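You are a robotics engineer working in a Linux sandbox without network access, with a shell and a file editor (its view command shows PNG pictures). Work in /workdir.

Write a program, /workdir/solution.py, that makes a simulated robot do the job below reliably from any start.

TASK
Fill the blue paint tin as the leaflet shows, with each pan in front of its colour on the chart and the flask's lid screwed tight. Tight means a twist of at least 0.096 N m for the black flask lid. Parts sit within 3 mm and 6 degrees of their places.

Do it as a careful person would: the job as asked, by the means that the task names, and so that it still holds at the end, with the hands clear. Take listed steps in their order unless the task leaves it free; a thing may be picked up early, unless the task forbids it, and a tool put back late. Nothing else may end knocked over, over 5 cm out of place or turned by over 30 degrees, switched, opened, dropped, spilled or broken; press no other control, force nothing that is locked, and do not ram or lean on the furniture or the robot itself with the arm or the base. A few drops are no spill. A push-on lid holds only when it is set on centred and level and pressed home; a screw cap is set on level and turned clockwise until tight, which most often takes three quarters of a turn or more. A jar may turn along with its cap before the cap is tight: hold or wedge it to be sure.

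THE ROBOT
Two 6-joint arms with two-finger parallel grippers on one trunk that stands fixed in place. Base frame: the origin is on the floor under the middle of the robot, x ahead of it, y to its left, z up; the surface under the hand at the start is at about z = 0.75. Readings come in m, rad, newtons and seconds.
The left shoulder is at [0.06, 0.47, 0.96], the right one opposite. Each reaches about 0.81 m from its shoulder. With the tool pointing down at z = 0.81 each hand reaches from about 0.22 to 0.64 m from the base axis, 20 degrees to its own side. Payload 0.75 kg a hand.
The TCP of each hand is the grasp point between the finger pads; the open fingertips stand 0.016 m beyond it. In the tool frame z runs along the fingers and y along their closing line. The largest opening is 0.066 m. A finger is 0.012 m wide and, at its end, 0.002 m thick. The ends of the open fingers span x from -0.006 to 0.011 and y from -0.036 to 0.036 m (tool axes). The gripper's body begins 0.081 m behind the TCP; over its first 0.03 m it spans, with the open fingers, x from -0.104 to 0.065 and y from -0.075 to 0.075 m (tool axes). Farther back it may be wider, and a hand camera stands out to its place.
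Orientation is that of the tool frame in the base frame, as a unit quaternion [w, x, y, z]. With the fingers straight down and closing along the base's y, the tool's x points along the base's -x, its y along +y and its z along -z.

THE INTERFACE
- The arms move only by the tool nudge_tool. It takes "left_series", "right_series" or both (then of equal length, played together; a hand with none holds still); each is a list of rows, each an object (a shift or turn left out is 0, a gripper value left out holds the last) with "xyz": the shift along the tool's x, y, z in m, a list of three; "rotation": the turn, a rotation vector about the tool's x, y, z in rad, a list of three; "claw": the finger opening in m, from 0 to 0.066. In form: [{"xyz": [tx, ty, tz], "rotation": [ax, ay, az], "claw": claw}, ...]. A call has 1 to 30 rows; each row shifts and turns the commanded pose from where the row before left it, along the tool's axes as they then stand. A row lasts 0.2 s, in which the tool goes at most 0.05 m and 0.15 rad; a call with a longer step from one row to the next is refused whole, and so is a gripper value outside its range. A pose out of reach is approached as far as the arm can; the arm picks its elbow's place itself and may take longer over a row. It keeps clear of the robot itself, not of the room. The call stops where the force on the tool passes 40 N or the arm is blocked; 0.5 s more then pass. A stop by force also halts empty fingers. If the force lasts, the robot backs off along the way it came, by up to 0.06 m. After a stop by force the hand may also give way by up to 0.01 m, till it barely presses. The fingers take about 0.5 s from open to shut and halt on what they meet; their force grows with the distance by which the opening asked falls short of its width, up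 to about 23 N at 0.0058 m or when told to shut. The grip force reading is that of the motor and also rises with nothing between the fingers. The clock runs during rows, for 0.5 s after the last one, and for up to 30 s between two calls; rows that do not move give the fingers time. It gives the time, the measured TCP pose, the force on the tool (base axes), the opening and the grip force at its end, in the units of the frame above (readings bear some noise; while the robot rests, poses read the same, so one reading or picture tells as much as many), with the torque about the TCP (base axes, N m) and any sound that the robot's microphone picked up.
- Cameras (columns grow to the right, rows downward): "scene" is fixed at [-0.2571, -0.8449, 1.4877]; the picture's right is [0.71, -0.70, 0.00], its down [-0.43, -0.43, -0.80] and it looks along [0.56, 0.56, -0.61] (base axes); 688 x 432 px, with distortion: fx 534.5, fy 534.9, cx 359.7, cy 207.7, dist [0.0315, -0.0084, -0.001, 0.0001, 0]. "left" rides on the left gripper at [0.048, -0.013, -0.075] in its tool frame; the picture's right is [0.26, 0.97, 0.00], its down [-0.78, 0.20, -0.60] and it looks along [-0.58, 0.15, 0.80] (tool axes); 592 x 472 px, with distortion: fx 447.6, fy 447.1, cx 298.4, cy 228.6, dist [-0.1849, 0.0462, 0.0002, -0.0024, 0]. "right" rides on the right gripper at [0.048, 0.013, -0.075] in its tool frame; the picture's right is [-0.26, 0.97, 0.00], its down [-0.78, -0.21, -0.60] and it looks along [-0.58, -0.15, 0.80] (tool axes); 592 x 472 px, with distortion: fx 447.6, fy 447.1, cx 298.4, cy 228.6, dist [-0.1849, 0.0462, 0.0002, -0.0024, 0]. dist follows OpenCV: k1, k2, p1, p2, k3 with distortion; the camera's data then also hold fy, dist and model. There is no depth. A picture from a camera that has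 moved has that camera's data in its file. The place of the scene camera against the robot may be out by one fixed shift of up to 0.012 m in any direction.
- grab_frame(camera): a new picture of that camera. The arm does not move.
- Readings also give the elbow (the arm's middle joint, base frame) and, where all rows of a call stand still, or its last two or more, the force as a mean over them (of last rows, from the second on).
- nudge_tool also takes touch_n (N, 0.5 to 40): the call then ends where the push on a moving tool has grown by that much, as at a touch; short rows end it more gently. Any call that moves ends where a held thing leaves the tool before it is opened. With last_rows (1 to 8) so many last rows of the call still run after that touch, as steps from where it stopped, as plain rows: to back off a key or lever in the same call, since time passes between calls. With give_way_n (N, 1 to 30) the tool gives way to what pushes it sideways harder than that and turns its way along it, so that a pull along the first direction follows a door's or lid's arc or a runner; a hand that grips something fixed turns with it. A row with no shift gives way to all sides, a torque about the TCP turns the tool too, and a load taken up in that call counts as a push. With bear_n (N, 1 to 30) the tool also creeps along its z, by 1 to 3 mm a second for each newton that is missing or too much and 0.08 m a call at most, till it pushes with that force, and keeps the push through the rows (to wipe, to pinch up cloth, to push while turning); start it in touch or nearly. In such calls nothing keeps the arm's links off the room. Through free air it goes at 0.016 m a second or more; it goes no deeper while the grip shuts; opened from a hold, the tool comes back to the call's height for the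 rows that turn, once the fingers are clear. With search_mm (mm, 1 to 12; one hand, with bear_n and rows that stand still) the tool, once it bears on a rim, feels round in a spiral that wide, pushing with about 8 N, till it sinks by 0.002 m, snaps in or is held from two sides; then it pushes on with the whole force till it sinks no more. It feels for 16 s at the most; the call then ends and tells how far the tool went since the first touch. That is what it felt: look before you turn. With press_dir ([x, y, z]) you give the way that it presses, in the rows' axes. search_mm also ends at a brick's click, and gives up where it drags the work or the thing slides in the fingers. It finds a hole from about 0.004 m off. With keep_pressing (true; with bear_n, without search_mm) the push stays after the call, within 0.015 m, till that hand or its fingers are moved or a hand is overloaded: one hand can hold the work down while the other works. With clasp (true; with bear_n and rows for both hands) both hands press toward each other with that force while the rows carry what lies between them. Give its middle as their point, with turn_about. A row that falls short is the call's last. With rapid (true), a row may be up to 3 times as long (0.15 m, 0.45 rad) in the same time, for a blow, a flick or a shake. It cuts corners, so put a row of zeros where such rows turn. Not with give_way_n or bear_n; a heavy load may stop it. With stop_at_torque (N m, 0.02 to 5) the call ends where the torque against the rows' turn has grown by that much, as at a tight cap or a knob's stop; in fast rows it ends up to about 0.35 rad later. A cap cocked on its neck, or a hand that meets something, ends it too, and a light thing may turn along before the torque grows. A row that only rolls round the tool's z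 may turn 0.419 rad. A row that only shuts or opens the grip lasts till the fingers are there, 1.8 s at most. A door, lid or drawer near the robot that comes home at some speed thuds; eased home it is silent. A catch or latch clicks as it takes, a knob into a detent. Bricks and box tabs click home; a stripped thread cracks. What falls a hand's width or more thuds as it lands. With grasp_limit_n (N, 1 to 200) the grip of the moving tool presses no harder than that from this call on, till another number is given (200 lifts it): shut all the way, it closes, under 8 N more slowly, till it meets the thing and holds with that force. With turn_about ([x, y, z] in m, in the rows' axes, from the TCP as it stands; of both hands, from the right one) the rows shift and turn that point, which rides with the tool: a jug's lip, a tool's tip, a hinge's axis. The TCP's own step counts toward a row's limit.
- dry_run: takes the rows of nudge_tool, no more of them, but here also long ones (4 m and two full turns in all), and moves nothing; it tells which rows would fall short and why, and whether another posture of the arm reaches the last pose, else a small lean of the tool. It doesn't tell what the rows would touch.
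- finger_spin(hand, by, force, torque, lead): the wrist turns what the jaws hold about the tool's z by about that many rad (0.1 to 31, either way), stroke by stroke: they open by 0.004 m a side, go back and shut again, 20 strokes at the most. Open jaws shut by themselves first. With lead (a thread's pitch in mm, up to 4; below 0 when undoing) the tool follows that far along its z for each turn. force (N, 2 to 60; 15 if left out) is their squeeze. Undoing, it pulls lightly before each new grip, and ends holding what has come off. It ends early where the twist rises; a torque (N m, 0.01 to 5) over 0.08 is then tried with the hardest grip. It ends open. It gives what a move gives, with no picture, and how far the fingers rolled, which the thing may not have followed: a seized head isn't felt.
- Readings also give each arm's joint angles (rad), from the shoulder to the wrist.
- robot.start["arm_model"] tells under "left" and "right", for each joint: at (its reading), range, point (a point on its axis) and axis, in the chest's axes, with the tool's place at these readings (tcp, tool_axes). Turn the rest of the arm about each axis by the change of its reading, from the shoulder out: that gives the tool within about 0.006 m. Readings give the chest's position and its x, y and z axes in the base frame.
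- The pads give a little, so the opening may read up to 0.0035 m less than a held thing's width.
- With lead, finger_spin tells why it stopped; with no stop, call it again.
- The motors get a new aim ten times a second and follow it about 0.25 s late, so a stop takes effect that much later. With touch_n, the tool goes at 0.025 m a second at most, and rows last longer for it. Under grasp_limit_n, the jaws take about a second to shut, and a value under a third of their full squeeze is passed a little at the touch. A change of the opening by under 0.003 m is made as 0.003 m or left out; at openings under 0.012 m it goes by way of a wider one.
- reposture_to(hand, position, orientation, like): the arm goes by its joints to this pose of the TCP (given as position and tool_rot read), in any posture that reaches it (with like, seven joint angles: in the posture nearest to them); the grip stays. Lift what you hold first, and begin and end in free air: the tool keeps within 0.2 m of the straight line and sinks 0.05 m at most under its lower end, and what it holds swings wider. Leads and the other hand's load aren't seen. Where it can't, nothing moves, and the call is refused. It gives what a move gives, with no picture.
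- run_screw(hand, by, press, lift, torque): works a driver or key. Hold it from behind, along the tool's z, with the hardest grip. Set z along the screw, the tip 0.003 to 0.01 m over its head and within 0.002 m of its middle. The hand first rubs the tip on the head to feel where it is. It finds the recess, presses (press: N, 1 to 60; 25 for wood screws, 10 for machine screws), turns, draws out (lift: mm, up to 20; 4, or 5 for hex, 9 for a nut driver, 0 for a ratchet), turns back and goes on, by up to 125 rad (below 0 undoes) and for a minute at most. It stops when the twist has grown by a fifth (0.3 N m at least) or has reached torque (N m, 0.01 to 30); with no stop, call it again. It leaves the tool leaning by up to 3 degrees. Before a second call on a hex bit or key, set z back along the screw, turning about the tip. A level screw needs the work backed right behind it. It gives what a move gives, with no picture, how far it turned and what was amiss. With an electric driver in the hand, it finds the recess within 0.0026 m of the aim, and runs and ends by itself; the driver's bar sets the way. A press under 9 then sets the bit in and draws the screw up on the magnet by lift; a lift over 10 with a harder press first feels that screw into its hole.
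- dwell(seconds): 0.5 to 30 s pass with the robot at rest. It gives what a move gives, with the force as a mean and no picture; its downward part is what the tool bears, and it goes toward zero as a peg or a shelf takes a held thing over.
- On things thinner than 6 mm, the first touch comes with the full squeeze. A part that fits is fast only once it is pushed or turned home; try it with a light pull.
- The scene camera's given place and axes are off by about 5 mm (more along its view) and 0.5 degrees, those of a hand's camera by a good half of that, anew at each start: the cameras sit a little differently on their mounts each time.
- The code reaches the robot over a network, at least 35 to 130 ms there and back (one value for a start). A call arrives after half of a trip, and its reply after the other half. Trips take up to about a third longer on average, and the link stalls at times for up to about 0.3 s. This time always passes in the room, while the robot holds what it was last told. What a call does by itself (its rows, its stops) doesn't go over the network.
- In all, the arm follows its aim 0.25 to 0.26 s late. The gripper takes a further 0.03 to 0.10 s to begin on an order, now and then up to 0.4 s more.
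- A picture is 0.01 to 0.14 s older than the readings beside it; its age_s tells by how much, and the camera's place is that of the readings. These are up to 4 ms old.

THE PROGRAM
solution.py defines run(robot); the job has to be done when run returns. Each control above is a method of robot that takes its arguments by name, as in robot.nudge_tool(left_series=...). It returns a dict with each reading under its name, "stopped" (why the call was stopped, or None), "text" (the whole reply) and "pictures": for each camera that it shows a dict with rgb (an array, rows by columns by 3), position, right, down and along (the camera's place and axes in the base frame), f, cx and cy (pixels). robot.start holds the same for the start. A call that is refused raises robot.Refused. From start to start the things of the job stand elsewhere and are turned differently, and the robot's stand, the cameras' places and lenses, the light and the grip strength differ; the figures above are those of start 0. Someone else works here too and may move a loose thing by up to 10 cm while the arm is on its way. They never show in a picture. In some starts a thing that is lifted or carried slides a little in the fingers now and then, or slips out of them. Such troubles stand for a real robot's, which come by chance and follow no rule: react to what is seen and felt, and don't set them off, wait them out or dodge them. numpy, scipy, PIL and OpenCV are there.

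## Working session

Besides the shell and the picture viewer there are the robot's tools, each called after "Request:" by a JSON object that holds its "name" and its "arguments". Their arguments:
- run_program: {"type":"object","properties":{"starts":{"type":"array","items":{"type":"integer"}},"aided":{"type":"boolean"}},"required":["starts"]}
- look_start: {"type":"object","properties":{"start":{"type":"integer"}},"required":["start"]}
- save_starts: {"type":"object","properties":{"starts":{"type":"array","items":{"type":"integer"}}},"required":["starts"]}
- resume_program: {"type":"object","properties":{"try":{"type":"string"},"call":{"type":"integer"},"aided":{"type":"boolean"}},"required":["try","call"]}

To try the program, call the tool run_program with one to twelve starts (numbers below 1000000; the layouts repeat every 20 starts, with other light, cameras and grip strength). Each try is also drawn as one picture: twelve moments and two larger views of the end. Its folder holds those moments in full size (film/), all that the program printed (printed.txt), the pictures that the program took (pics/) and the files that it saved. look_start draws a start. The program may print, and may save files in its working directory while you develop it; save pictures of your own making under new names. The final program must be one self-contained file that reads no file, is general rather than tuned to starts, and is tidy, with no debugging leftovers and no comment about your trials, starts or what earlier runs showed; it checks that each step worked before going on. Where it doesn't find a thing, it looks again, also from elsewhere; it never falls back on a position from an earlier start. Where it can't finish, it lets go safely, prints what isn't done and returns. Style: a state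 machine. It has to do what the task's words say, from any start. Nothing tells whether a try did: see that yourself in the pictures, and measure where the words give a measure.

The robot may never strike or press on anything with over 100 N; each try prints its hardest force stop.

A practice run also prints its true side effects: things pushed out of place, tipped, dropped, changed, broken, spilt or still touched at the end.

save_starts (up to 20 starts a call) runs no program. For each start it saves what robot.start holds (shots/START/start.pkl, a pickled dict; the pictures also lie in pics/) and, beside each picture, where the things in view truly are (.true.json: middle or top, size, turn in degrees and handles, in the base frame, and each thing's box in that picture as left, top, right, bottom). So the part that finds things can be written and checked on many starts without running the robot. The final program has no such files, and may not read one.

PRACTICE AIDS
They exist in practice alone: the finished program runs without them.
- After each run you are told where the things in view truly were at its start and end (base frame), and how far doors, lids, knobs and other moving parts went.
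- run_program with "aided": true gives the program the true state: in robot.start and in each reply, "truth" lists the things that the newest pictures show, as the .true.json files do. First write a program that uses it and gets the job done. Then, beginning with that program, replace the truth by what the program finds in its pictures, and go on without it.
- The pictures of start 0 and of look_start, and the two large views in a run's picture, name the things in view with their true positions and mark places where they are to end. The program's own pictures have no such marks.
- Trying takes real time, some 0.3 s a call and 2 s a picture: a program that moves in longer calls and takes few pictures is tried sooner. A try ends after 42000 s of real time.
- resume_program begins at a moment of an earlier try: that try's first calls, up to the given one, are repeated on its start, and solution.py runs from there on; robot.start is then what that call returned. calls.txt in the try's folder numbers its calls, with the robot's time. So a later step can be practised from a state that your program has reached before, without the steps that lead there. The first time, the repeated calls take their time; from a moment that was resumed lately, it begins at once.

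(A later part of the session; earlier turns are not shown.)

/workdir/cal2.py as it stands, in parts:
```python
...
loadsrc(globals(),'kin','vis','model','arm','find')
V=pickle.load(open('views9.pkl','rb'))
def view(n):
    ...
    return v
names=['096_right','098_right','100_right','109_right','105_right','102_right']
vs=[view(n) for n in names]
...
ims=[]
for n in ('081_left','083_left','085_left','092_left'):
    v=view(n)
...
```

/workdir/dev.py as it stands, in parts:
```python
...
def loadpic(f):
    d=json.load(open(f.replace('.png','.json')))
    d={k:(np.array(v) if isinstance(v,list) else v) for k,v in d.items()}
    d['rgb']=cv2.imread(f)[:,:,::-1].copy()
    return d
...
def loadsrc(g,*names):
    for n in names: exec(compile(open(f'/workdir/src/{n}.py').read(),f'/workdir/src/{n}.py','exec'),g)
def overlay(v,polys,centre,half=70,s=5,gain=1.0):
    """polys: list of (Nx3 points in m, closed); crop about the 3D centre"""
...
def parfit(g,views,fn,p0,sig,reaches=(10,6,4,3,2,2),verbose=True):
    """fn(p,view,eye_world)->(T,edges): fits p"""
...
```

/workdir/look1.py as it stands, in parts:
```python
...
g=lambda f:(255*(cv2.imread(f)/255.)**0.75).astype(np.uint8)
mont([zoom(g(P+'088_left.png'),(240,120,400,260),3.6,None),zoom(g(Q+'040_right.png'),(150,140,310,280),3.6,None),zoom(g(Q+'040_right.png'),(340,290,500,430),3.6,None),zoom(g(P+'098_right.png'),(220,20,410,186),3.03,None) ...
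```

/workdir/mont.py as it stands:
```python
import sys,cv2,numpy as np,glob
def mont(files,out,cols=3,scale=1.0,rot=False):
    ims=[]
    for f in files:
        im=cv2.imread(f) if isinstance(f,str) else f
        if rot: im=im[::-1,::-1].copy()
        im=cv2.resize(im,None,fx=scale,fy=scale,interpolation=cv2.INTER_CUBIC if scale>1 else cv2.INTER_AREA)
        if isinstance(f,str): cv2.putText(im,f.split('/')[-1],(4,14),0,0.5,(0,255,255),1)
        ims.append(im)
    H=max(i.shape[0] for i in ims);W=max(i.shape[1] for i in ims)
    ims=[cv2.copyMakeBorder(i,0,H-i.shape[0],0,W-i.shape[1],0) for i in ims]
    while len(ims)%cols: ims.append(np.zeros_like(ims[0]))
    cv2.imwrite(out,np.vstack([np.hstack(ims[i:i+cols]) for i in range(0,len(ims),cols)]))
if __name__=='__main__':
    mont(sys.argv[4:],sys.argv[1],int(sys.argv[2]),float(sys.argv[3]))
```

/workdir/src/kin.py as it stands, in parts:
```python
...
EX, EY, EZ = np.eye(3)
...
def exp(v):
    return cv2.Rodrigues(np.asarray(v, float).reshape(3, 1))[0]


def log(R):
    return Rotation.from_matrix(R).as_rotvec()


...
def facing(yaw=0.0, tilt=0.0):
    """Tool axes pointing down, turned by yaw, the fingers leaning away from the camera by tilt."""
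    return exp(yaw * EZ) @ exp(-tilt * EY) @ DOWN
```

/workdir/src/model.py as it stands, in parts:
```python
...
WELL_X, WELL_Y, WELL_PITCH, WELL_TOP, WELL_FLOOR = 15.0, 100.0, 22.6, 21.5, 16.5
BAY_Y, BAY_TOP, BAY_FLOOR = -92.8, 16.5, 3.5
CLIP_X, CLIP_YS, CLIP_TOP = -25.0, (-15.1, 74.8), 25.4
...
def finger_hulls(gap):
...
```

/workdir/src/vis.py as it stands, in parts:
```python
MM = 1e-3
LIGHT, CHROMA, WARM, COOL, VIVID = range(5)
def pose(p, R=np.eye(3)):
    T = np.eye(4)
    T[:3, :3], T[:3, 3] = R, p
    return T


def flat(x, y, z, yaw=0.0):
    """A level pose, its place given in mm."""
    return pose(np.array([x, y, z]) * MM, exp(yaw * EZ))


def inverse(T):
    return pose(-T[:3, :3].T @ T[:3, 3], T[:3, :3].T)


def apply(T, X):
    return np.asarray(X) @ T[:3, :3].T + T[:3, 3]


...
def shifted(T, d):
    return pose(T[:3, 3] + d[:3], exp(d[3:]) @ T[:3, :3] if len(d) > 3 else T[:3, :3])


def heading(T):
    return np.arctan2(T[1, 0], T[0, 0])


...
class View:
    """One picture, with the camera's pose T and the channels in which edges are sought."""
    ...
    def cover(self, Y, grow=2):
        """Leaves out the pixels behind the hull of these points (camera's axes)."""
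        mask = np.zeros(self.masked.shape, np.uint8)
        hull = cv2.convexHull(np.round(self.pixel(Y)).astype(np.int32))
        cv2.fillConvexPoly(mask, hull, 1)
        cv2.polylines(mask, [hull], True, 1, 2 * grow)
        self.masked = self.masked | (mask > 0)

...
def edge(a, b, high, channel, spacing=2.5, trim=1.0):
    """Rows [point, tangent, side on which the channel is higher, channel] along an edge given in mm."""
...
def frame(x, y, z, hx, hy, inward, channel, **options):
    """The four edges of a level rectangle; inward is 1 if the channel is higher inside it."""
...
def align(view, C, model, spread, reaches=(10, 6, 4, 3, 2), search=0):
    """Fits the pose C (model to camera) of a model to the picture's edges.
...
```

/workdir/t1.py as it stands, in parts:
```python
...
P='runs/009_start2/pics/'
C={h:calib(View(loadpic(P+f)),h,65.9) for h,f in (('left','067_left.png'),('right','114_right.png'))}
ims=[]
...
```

View /workdir/v/a.png

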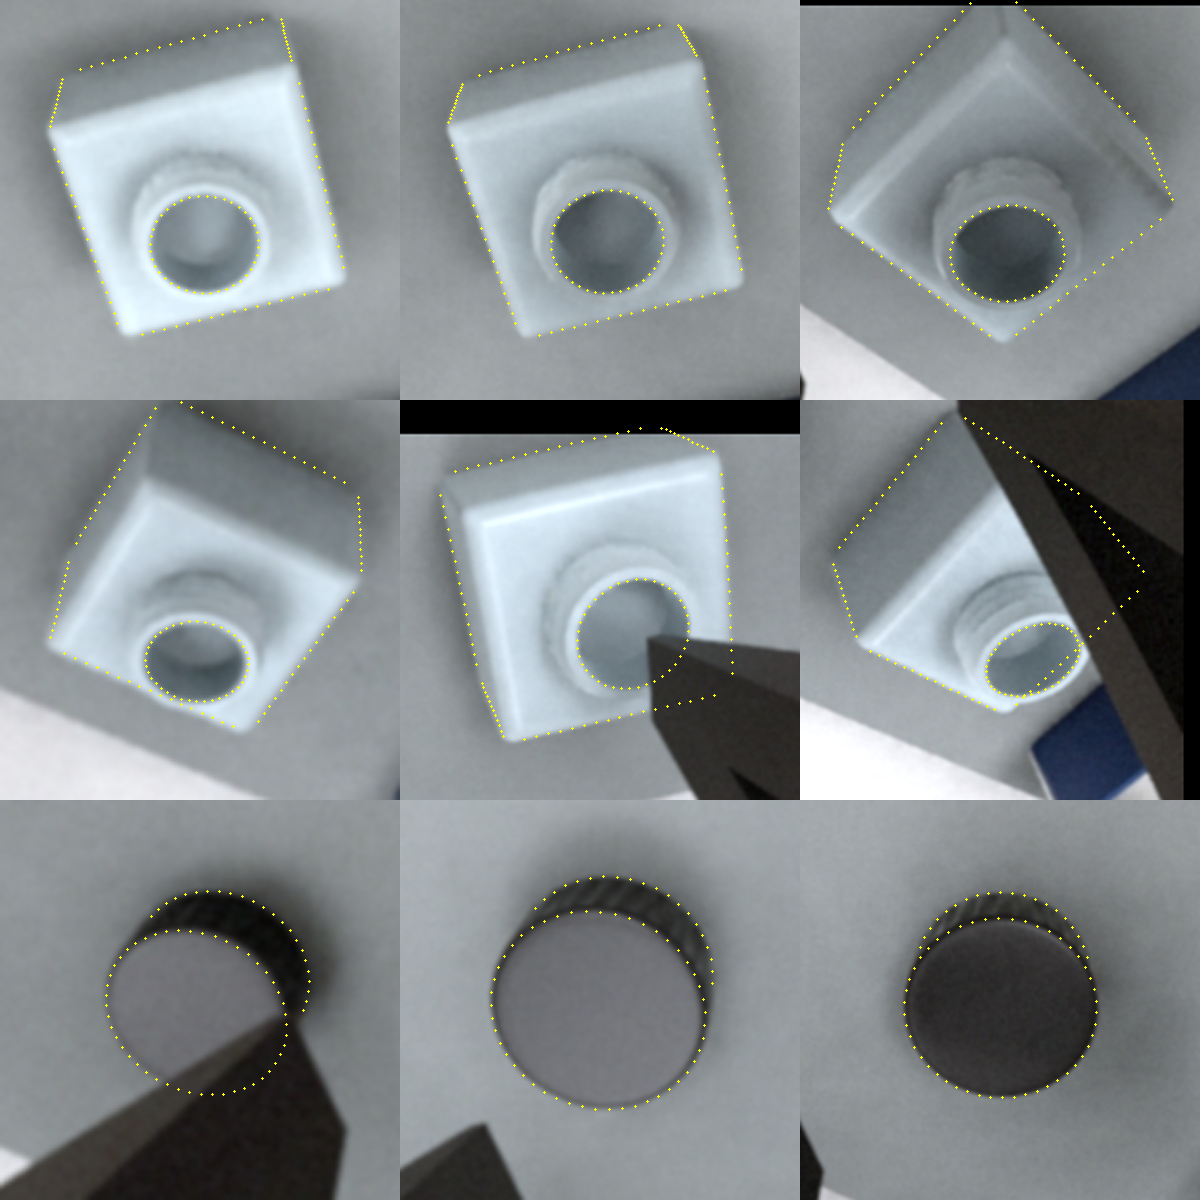

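View /workdir/v/b.png

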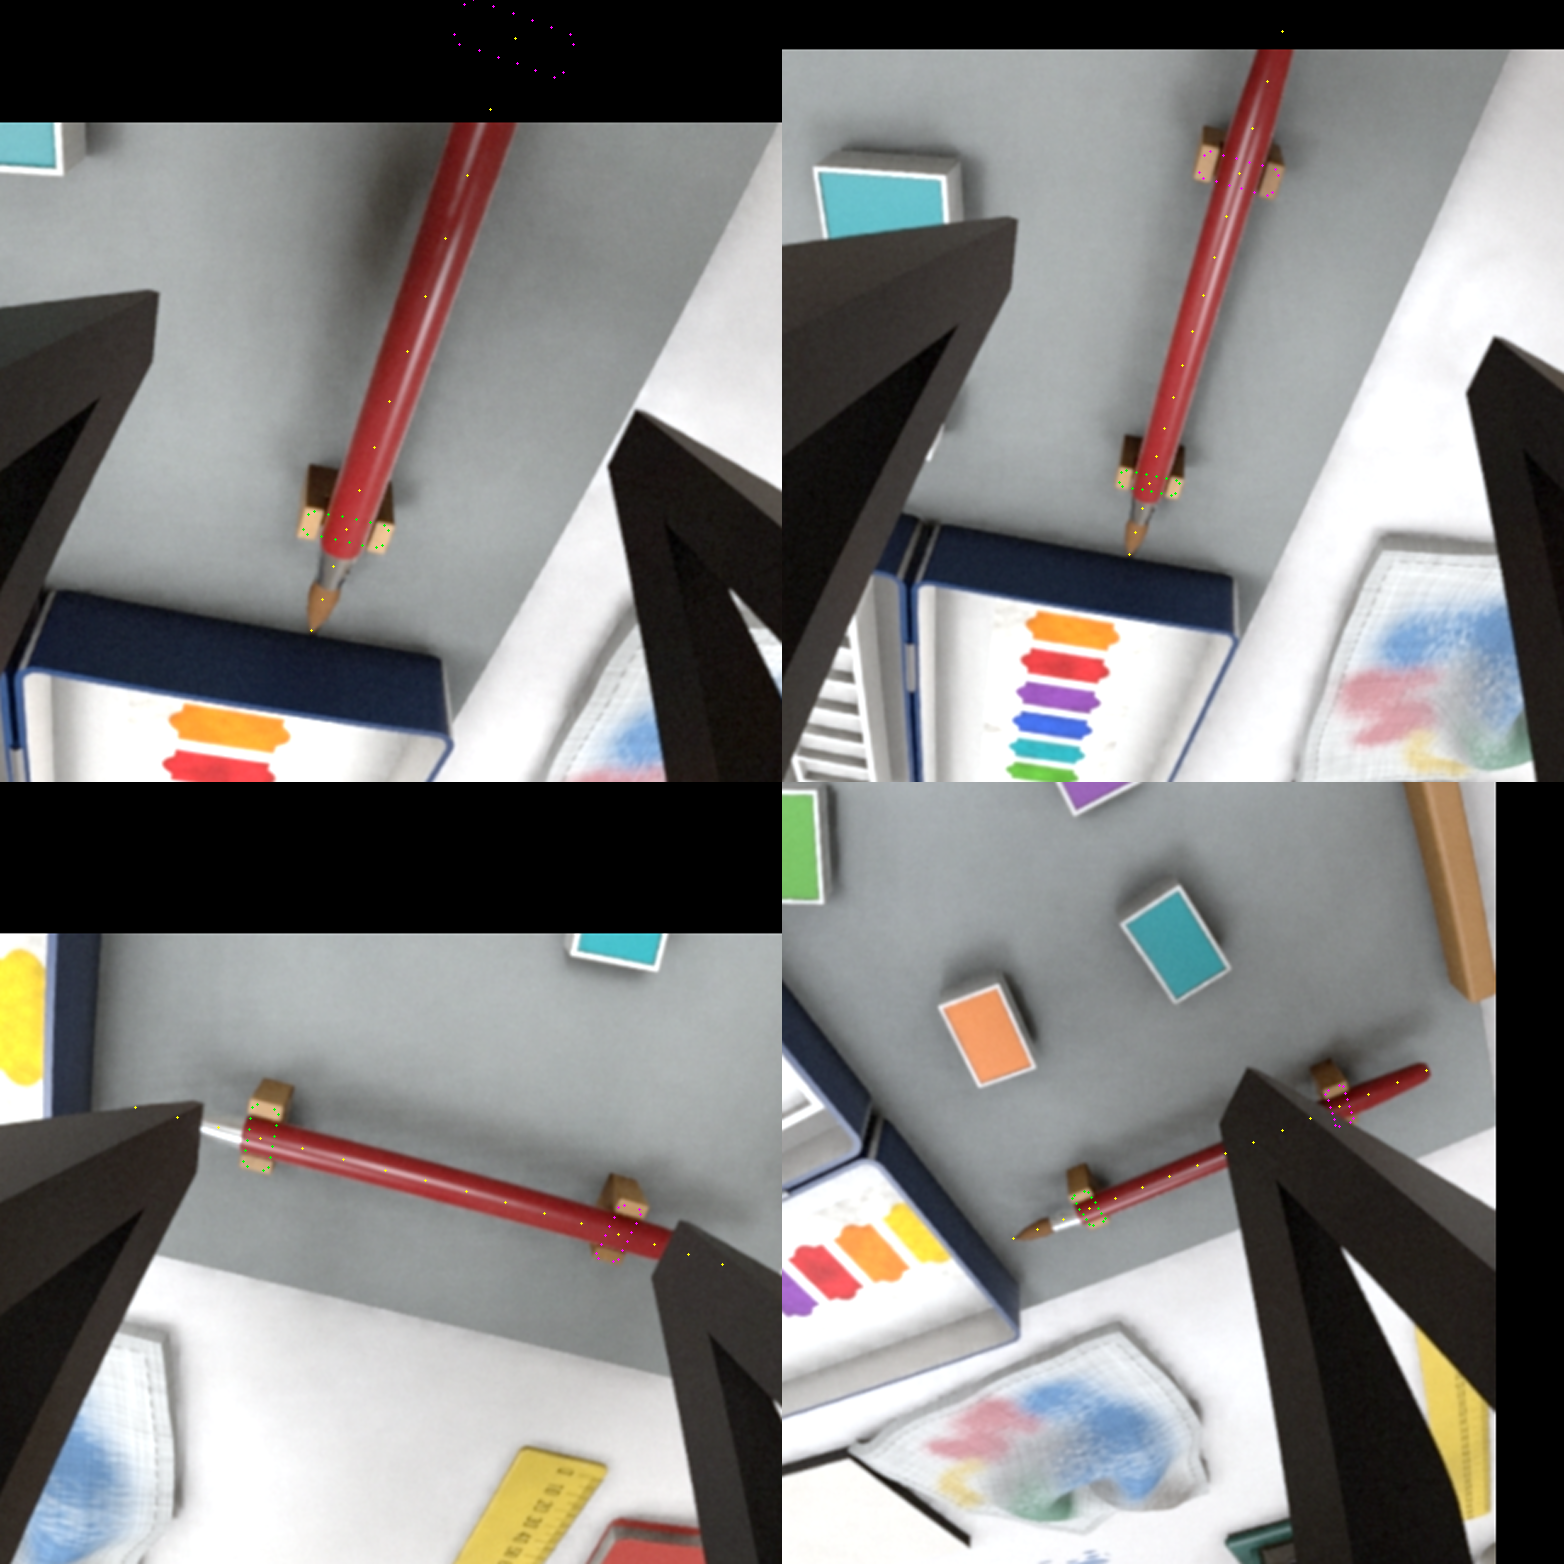

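```bash
cd /workdir && cat > cal4.py <<'E'
from dev import *
from mont import mont
loadsrc(globals(),'kin','vis','model','arm','find')
V=pickle.load(open('views9.pkl','rb'))
def view(n):
    v=View(V[n]['pic']);v.T=V[n]['T']
    for h in finger_hulls(V[n]['gap']): v.cover(apply(inverse(V[n]['mount']),h))
    return v
def brush(eye,r,y0,ch):
    side=np.cross(EY,eye);side/=np.linalg.norm(side)
    rows=[edge(s*r*side-40*EY,s*r*side+40*EY,-s*side,ch,2) for s in (-1,1)]
    up=np.cross(side,EY)
    for a in np.linspace(-0.7,0.7,7):
        o=up*np.cos(a)+side*np.sin(a)
        rows.append([np.r_[(o*(r-0.3)+y0*EY)*MM,np.cross(EY,o),EY,ch]])
    return np.vstack(rows)
for ch in (VIVID,WARM):
  vs=[view(n) for n in ['081_left','083_left','092_left','085_left']]
  def fn(p,i,eye):
    T=flat(p[0],208,p[1],p[2])
    if i==3:T=shifted(T,p[5:8]*MM)
    return T,brush(apply(inverse(T),eye),p[3],p[4],ch)
  p=parfit(globals(),vs,fn,[115,14,0,4.5,-49,0,0,0],[2,2,.05,1,2,1.5,1.5,1.5])
ims=[]
for i,v in enumerate(vs[:3]):
    T,e=fn(p,i,v.T[:3,3]);ims.append(overlay(v,[apply(T,e[:,:3])],apply(T,[0,-0.045,0.0]),60,4))
# pans
pans={'green':(-34,147,58),'purple':(-19,225,-90),'orange':(41,165,-97),'teal':(41,225,-82),'yellow':(-19,-225,-85),'red':(41,-165,-87),'blue':(-19,-165,-94),'brown':(41,-225,-84)}
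for ch in (VIVID,CHROMA):
  for c,ns in (('orange',['088_left','092_left','090_left']),('teal',['083_left','092_left']),('red',['096_right','109_right','112_right']),('brown',['109_right']),('blue',['109_right','112_right'])):
    vs=[view(n) for n in ns];x,y,a=pans[c]
    def fn(p,i,eye): return flat(p[0],p[1],0,p[2]),frame(0,0,p[5],p[3],p[4],1,ch,spacing=1.5)
    print(c,ch);p=parfit(globals(),vs,fn,[x,y,np.radians(a+90),13.6,8,12.6],[1,1,.05,1,1,1])
for n in ('107_right','067_left'):
    v=view(n)
    for y in CLIP_YS[:1+(n=='067_left')]:
        P=[frame(-25,y,25.4,8.2,3.75,1,0,spacing=1)[:,:3],frame(-25,y,16,5.2,3.75,1,0,spacing=1)[:,:3],frame(-25,y,3.5,8.2,3.75,1,0,spacing=1)[:,:3]]
        ims.append(overlay(v,P,np.array([-25,y,15])*MM,60,4,1.3))
v=view('107_right')
ims.append(overlay(v,[frame(0,BAY_Y,3.5,18.35,18.35,1,0)[:,:3],frame(WELL_X,WELL_Y-7*22.6,16.5,15.4,9.9,1,0)[:,:3]],np.array([0,-80,10])*MM,120,2,1.3))
mont(ims,'v/a.png',3)
E
python3 cal4.py
```

```text
p [114.8238  14.6539   0.0027   4.2034 -48.5736  -0.7259   0.0128   0.4631] 
sd [0.049  0.171  0.0013 0.027  0.1832 0.5564 0.2943 1.133 ] 
 [(79.0, 0.92, 0.19), (87.0, 0.95, 0.12), (52.0, 0.98, 0.1), (87.0, 1.0, 0.1)]
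p [114.8136  14.7133   0.0025   4.2104 -48.5686  -0.5937  -0.1228   0.1373] 
sd [0.0464 0.1686 0.0012 0.0259 0.1779 0.5544 0.2864 1.1259] 
 [(79.0, 1.0, 0.17), (87.0, 1.0, 0.13), (52.0, 0.96, 0.11), (87.0, 1.0, 0.07)]
orange 4
p [ 40.9777 164.892   -0.1221  13.8703   8.3614  12.4067] 
sd [0.0812 0.1016 0.0052 0.0568 0.0478 0.1469] 
 [(58.0, 1.0, 0.08), (58.0, 1.0, 0.05), (26.0, 1.0, 0.15)]
teal 4
p [ 40.8933 225.0827   0.1414  13.6427   8.1345  12.0134] 
sd [0.0761 0.0714 0.007  0.0773 0.067  0.1551] 
 [(41.0, 0.88, 0.06), (56.0, 1.0, 0.05)]
red 4
p [  40.9871 -164.95      0.0526   13.7224    8.1999   12.5745] 
sd [0.0518 0.1067 0.005  0.0527 0.0469 0.189 ] 
 [(41.0, 1.0, 0.15), (56.0, 1.0, 0.16), (56.0, 1.0, 0.14)]
brown 4
p [  40.7416 -225.0719    0.1018   13.6191    8.1062   12.5352] 
sd [0.2747 0.072  0.0083 0.1187 0.0811 0.9628] 
 [(56.0, 1.0, 0.03)]
blue 4
p [ -19.0713 -164.7736   -0.0684   13.6796    8.22     11.9752] 
sd [0.2187 0.1882 0.0092 0.188  0.0852 0.4232] 
 [(33.0, 1.0, 0.05), (17.0, 0.65, 0.18)]
orange 1
p [ 40.9741 164.8918  -0.1223  13.8363   8.315   12.3288] 
sd [0.0823 0.1024 0.0052 0.0576 0.0477 0.1501] 
 [(58.0, 1.0, 0.06), (58.0, 1.0, 0.08), (26.0, 1.0, 0.17)]
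teal 1
p [ 40.888  225.0563   0.1419  13.6103   8.1139  11.7777] 
sd [0.0771 0.0718 0.0071 0.0787 0.0676 0.1565] 
 [(41.0, 0.85, 0.05), (56.0, 1.0, 0.04)]
red 1
p [  40.9896 -164.9723    0.053    13.7298    8.1992   12.4884] 
sd [0.0526 0.1078 0.0051 0.0538 0.0473 0.1926] 
 [(41.0, 1.0, 0.18), (56.0, 1.0, 0.18), (56.0, 1.0, 0.16)]
brown 1
p [  40.7166 -225.0804    0.1011   13.6892    8.1879   12.5369] 
sd [0.2746 0.0726 0.0083 0.119  0.0818 0.9628] 
 [(56.0, 1.0, 0.05)]
blue 1
p [ -19.082  -164.8345   -0.0681   13.657     8.1935   11.8914] 
sd [0.2702 0.1927 0.0113 0.2459 0.1012 0.4634] 
 [(33.0, 1.0, 0.1), (16.0, 0.69, 0.37)]
```

View /workdir/v/a.png

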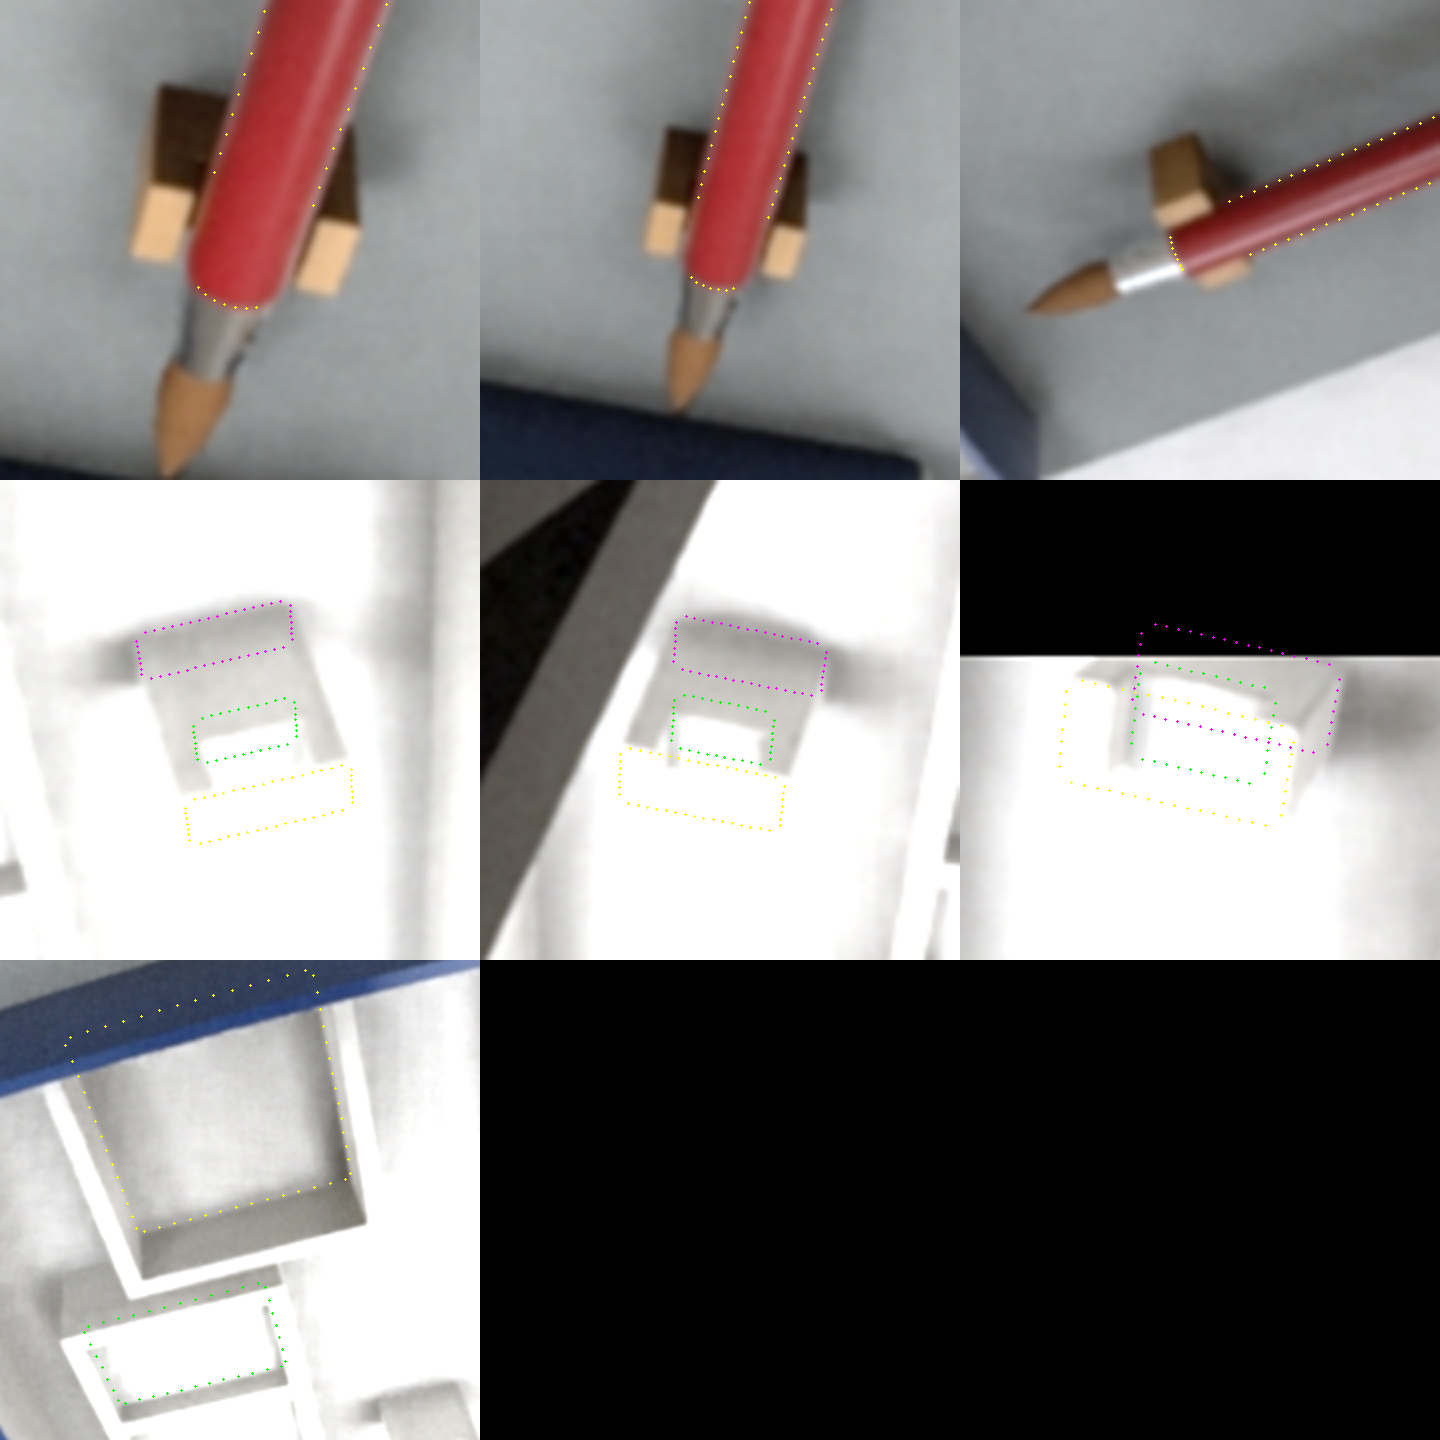

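```bash
cd /workdir && cat > cal5.py <<'E'
from dev import *
from mont import mont
loadsrc(globals(),'kin','vis','model','arm','find')
LOG=[e for e in pickle.load(open('runs/010_start2/log.pkl','rb')) if 'mount' in e]
files=sorted(glob.glob('runs/010_start2/pics/*_left.png'))[1:]
print(len(LOG),len(files))
E_=frame(0,0,12.4,13.7,8.2,1,VIVID,spacing=1.2)
def fmt(T): return np.r_[T[:3,3]/MM,np.degrees(log(T[:3,:3]))]
G=pose(np.array([0,0,8])*MM,facing(-np.pi/2,0.0))
ims=[]
for f,e in zip(files,LOG):
    v=View(loadpic(f));v.T=e['T']
    for h in finger_hulls(e['gap']): v.cover(apply(inverse(e['mount']),h))
    if e['gap']>50: continue
    tip=v.T@inverse(e['mount'])
    if e['gap']<31:
        C=inverse(e['mount'])@inverse(G)
        ft=align(v,C,lambda eye:E_,[.002,.003,.003,.15,.03,.03],search=16)
        print(f[-12:],round(e['gap'],1),round(ft.share,2),ft.count,'hand',fmt(G@e['mount']@ft.C).round(1),'tin',fmt(v.T@ft.C).round(1),np.sqrt(np.diag(ft.covariance))*1000)
        if len(ims)<12 and int(f[-12:-9])%3==0: ims.append(overlay(v,[apply(v.T@ft.C,E_[:,:3])],apply(v.T@ft.C,[0,0,.012]),100,2))
    else:
        P=tip@inverse(G); P=pose(P[:3,3]*[1,1,0]+[0,0,0.0165*(abs(P[1,3])<0.11)],exp(heading(P)*EZ))
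        ft=align(v,inverse(v.T)@P,lambda eye:E_,[.003,.003,.003,.05,.05,.1],search=20)
        print(f[-12:],round(e['gap'],1),round(ft.share,2),ft.count,'free',fmt(v.T@ft.C).round(1),None if e['fit'] is None else e['fit'][2:])
mont(ims,'v/a.png',4)
E
python3 cal5.py
```

```text
36 36
007_left.png 44.1 1.0 70 free [ 40.7 165.2   2.   -1.1   0.3  -7.1] (0.9747081712062257, 501)
013_left.png 44.1 1.0 70 free [ 40.9 164.9   1.2  -1.1  -0.1  -7. ] (0.9959514170040485, 246)
023_left.png 28.9 1.0 59 hand [-0.   0.2 -0.  -1.2  0.1 -0.1] tin [11.9 77.1 41.7 -0.7  0.1 -0.2] [ 0.1826  0.3276  0.4246 11.7987 14.1895  6.3748]
026_left.png 28.9 1.0 59 hand [-0.1  0.2  0.  -1.   0.3 -0.2] tin [15.5 78.2 24.7  1.9 -0.3 -0.2] [ 0.185   0.3362  0.4356 11.9388 14.2538  6.4671]
033_left.png 28.9 1.0 59 hand [-0.1  0.2  0.  -1.   0.2 -0.1] tin [16.3 76.7 25.8  1.8 -0.6  0.1] [ 0.1851  0.3376  0.4375 11.9824 14.3037  6.4945]
035_left.png 28.9 1.0 60 hand [-0.1  0.2  0.  -1.1  0.4 -0.2] tin [15.3 77.4 22.   2.  -0.4 -0.1] [ 0.1807  0.3426  0.4408 12.266  13.8203  6.2298]
037_left.png 28.9 1.0 59 hand [-0.1 -0.1  0.5 -3.4  0.5 -0.2] tin [15.  77.8 18.7 -0.2 -0.2 -0.1] [ 0.1946  0.3308  0.4402 13.0976 14.9901  6.1886]
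040_left.png 28.9 0.98 57 hand [-0.1 -0.9  2.  -6.2  0.5 -0.1] tin [15.3 77.1 17.4 -2.9 -0.2  0. ] [ 0.2191  1.5905  2.2006 63.7446 17.1393  6.4304]
043_left.png 39.8 1.0 70 free [15.1 77.8 18.1 -0.8 -0.  -0.1] (0.8784403669724771, 383)
047_left.png 43.7 1.0 70 free [-19.4 225.3   0.5  -0.6   0.1   0. ] (0.8598901098901099, 313)
051_left.png 43.7 1.0 70 free [-19.1 225.3   0.   -0.5  -0.4   0.1] (0.9578947368421052, 91)
062_left.png 28.9 1.0 59 hand [ 0.1 -0.4 -0.3 -0.3  0.1 -0.2] tin [13.7 33.2 39.4  0.2  0.3 -0. ] [ 0.1942  0.4967  0.6299 16.0301 14.9027  7.1803]
068_left.png 28.9 1.0 59 hand [ 0.1 -0.5 -0.4 -0.2  0.2 -0.2] tin [15.6 31.5 22.8  3.1 -0.  -0.2] [ 0.1942  0.4958  0.628  15.9341 14.813   7.162 ]
074_left.png 28.9 1.0 59 hand [ 0.1 -0.5 -0.4 -0.3  0.2 -0.2] tin [14.8 33.4 22.3  3.3  0.   0. ] [ 0.1938  0.4958  0.6291 15.9942 14.796   7.1012]
077_left.png 28.9 1.0 59 hand [ 0.1 -0.6 -0.5 -0.4  0.1 -0.1] tin [15.  32.2 17.9  3.2 -0.4  0.1] [ 0.1933  0.4978  0.6333 16.1402 14.8857  7.1074]
079_left.png 28.9 1.0 59 hand [ 0.1 -0.9  0.1 -3.3  0.3 -0.2] tin [15.1 32.1 17.8  0.1 -0.  -0. ] [ 0.2069  0.4976  0.6556 18.5758 15.8089  6.7416]
081_left.png 28.9 1.0 57 hand [ 0.1 -0.4  2.4 -2.9  0.2 -0.2] tin [15.  32.3 17.8  0.4 -0.1 -0.1] [ 0.2016  0.5998  0.7842 21.2605 15.4648  6.9226]
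085_left.png 39.8 1.0 70 free [15.  31.9 17.2 -0.   0.2 -0.3] (0.8620689655172413, 350)
089_left.png 43.7 1.0 70 free [ 40.4 225.8   0.3  -0.1  -0.1   8.1] (0.9224137931034483, 321)
095_left.png 43.7 1.0 70 free [ 40.4 225.7   0.2  -0.3  -0.5   8.2] (0.9072164948453608, 88)
103_left.png 28.9 1.0 59 hand [ 0.1 -0.5 -0.4 -0.1  0.3 -0.3] tin [ 16.1 -13.6  44.1   0.7  -0.1   0. ] [ 0.1941  0.497   0.6286 15.8595 14.7216  7.1307]
109_left.png 28.9 1.0 59 hand [ 0.1 -0.5 -0.3 -0.1  0.1 -0.2] tin [ 16.2 -10.3  24.3  -2.5  -0.    0.2] [ 0.1902  0.4904  0.6199 15.6784 14.6059  7.0703]
114_left.png 28.9 1.0 59 hand [ 0.1 -0.6 -0.5 -0.1  0.2 -0.2] tin [ 15.6 -13.2  22.3   3.1  -0.2   0. ] [ 0.1935  0.4984  0.6313 15.8983 14.812   7.1803]
117_left.png 28.9 1.0 59 hand [-0.  -0.8 -0.3 -1.1  0.8 -0.3] tin [ 15.5 -13.5  17.3   0.5  -0.4  -0.1] [ 0.2055  0.5049  0.6488 16.8858 15.1501  7.0916]
120_left.png 39.8 1.0 65 free [ 15.3 -13.6  17.1   0.   -0.2   0.1] (0.8370607028753994, 262)
123_left.png 43.7 1.0 70 free [-34.2 146.1   0.9  -0.6   0.4 -31.6] (0.8561151079136691, 119)
129_left.png 43.7 1.0 70 free [-34.1 146.2   0.6  -0.7   0.4 -31.7] None
139_left.png 28.9 1.0 58 hand [ 0.1 -0.8  1.  -0.5  0.   0.1] tin [ 12.  -35.5  42.4  -0.2   0.8  -0.1] [ 0.1888  0.4867  0.6128 15.7167 14.7256  7.2166]
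145_left.png 28.9 1.0 58 hand [ 0.1 -0.7  1.1 -0.3 -0.1  0.1] tin [ 17.8 -32.9  23.7  -2.9   0.4   0.2] [ 0.1862  0.4846  0.6076 15.4985 14.5016  7.1598]
151_left.png 28.9 1.0 58 hand [ 0.1 -0.7  1.1 -0.5 -0.1  0.1] tin [ 17.1 -35.3  25.4   2.7   0.1   0.1] [ 0.187   0.4845  0.6089 15.6165 14.6636  7.1995]
153_left.png 28.9 1.0 58 hand [ 0.1 -0.8  1.1 -0.7 -0.3  0. ] tin [ 16.9 -35.   22.9   2.7  -0.5   0.1] [ 0.1867  0.4822  0.6079 15.6913 14.8089  7.214 ]
155_left.png 28.9 1.0 57 hand [ 0.2 -1.3  1.6 -3.8 -1.1  0.1] tin [ 17.1 -35.9  22.2  -0.4  -1.4   0.2] [ 0.1955  0.582   0.7702 21.5038 16.3029  7.024 ]
157_left.png 28.9 0.98 56 hand [ 0.  -2.3  3.  -6.1  0.3  0.1] tin [ 18.5 -38.4  20.5  -3.3  -0.2   0. ] [ 0.2125  1.5906  2.1798 60.3935 16.5398  6.6282]
161_left.png 39.8 1.0 70 free [ 18.9 -37.4  22.7  -0.3   0.   -0.1] (0.7430830039525692, 188)
```

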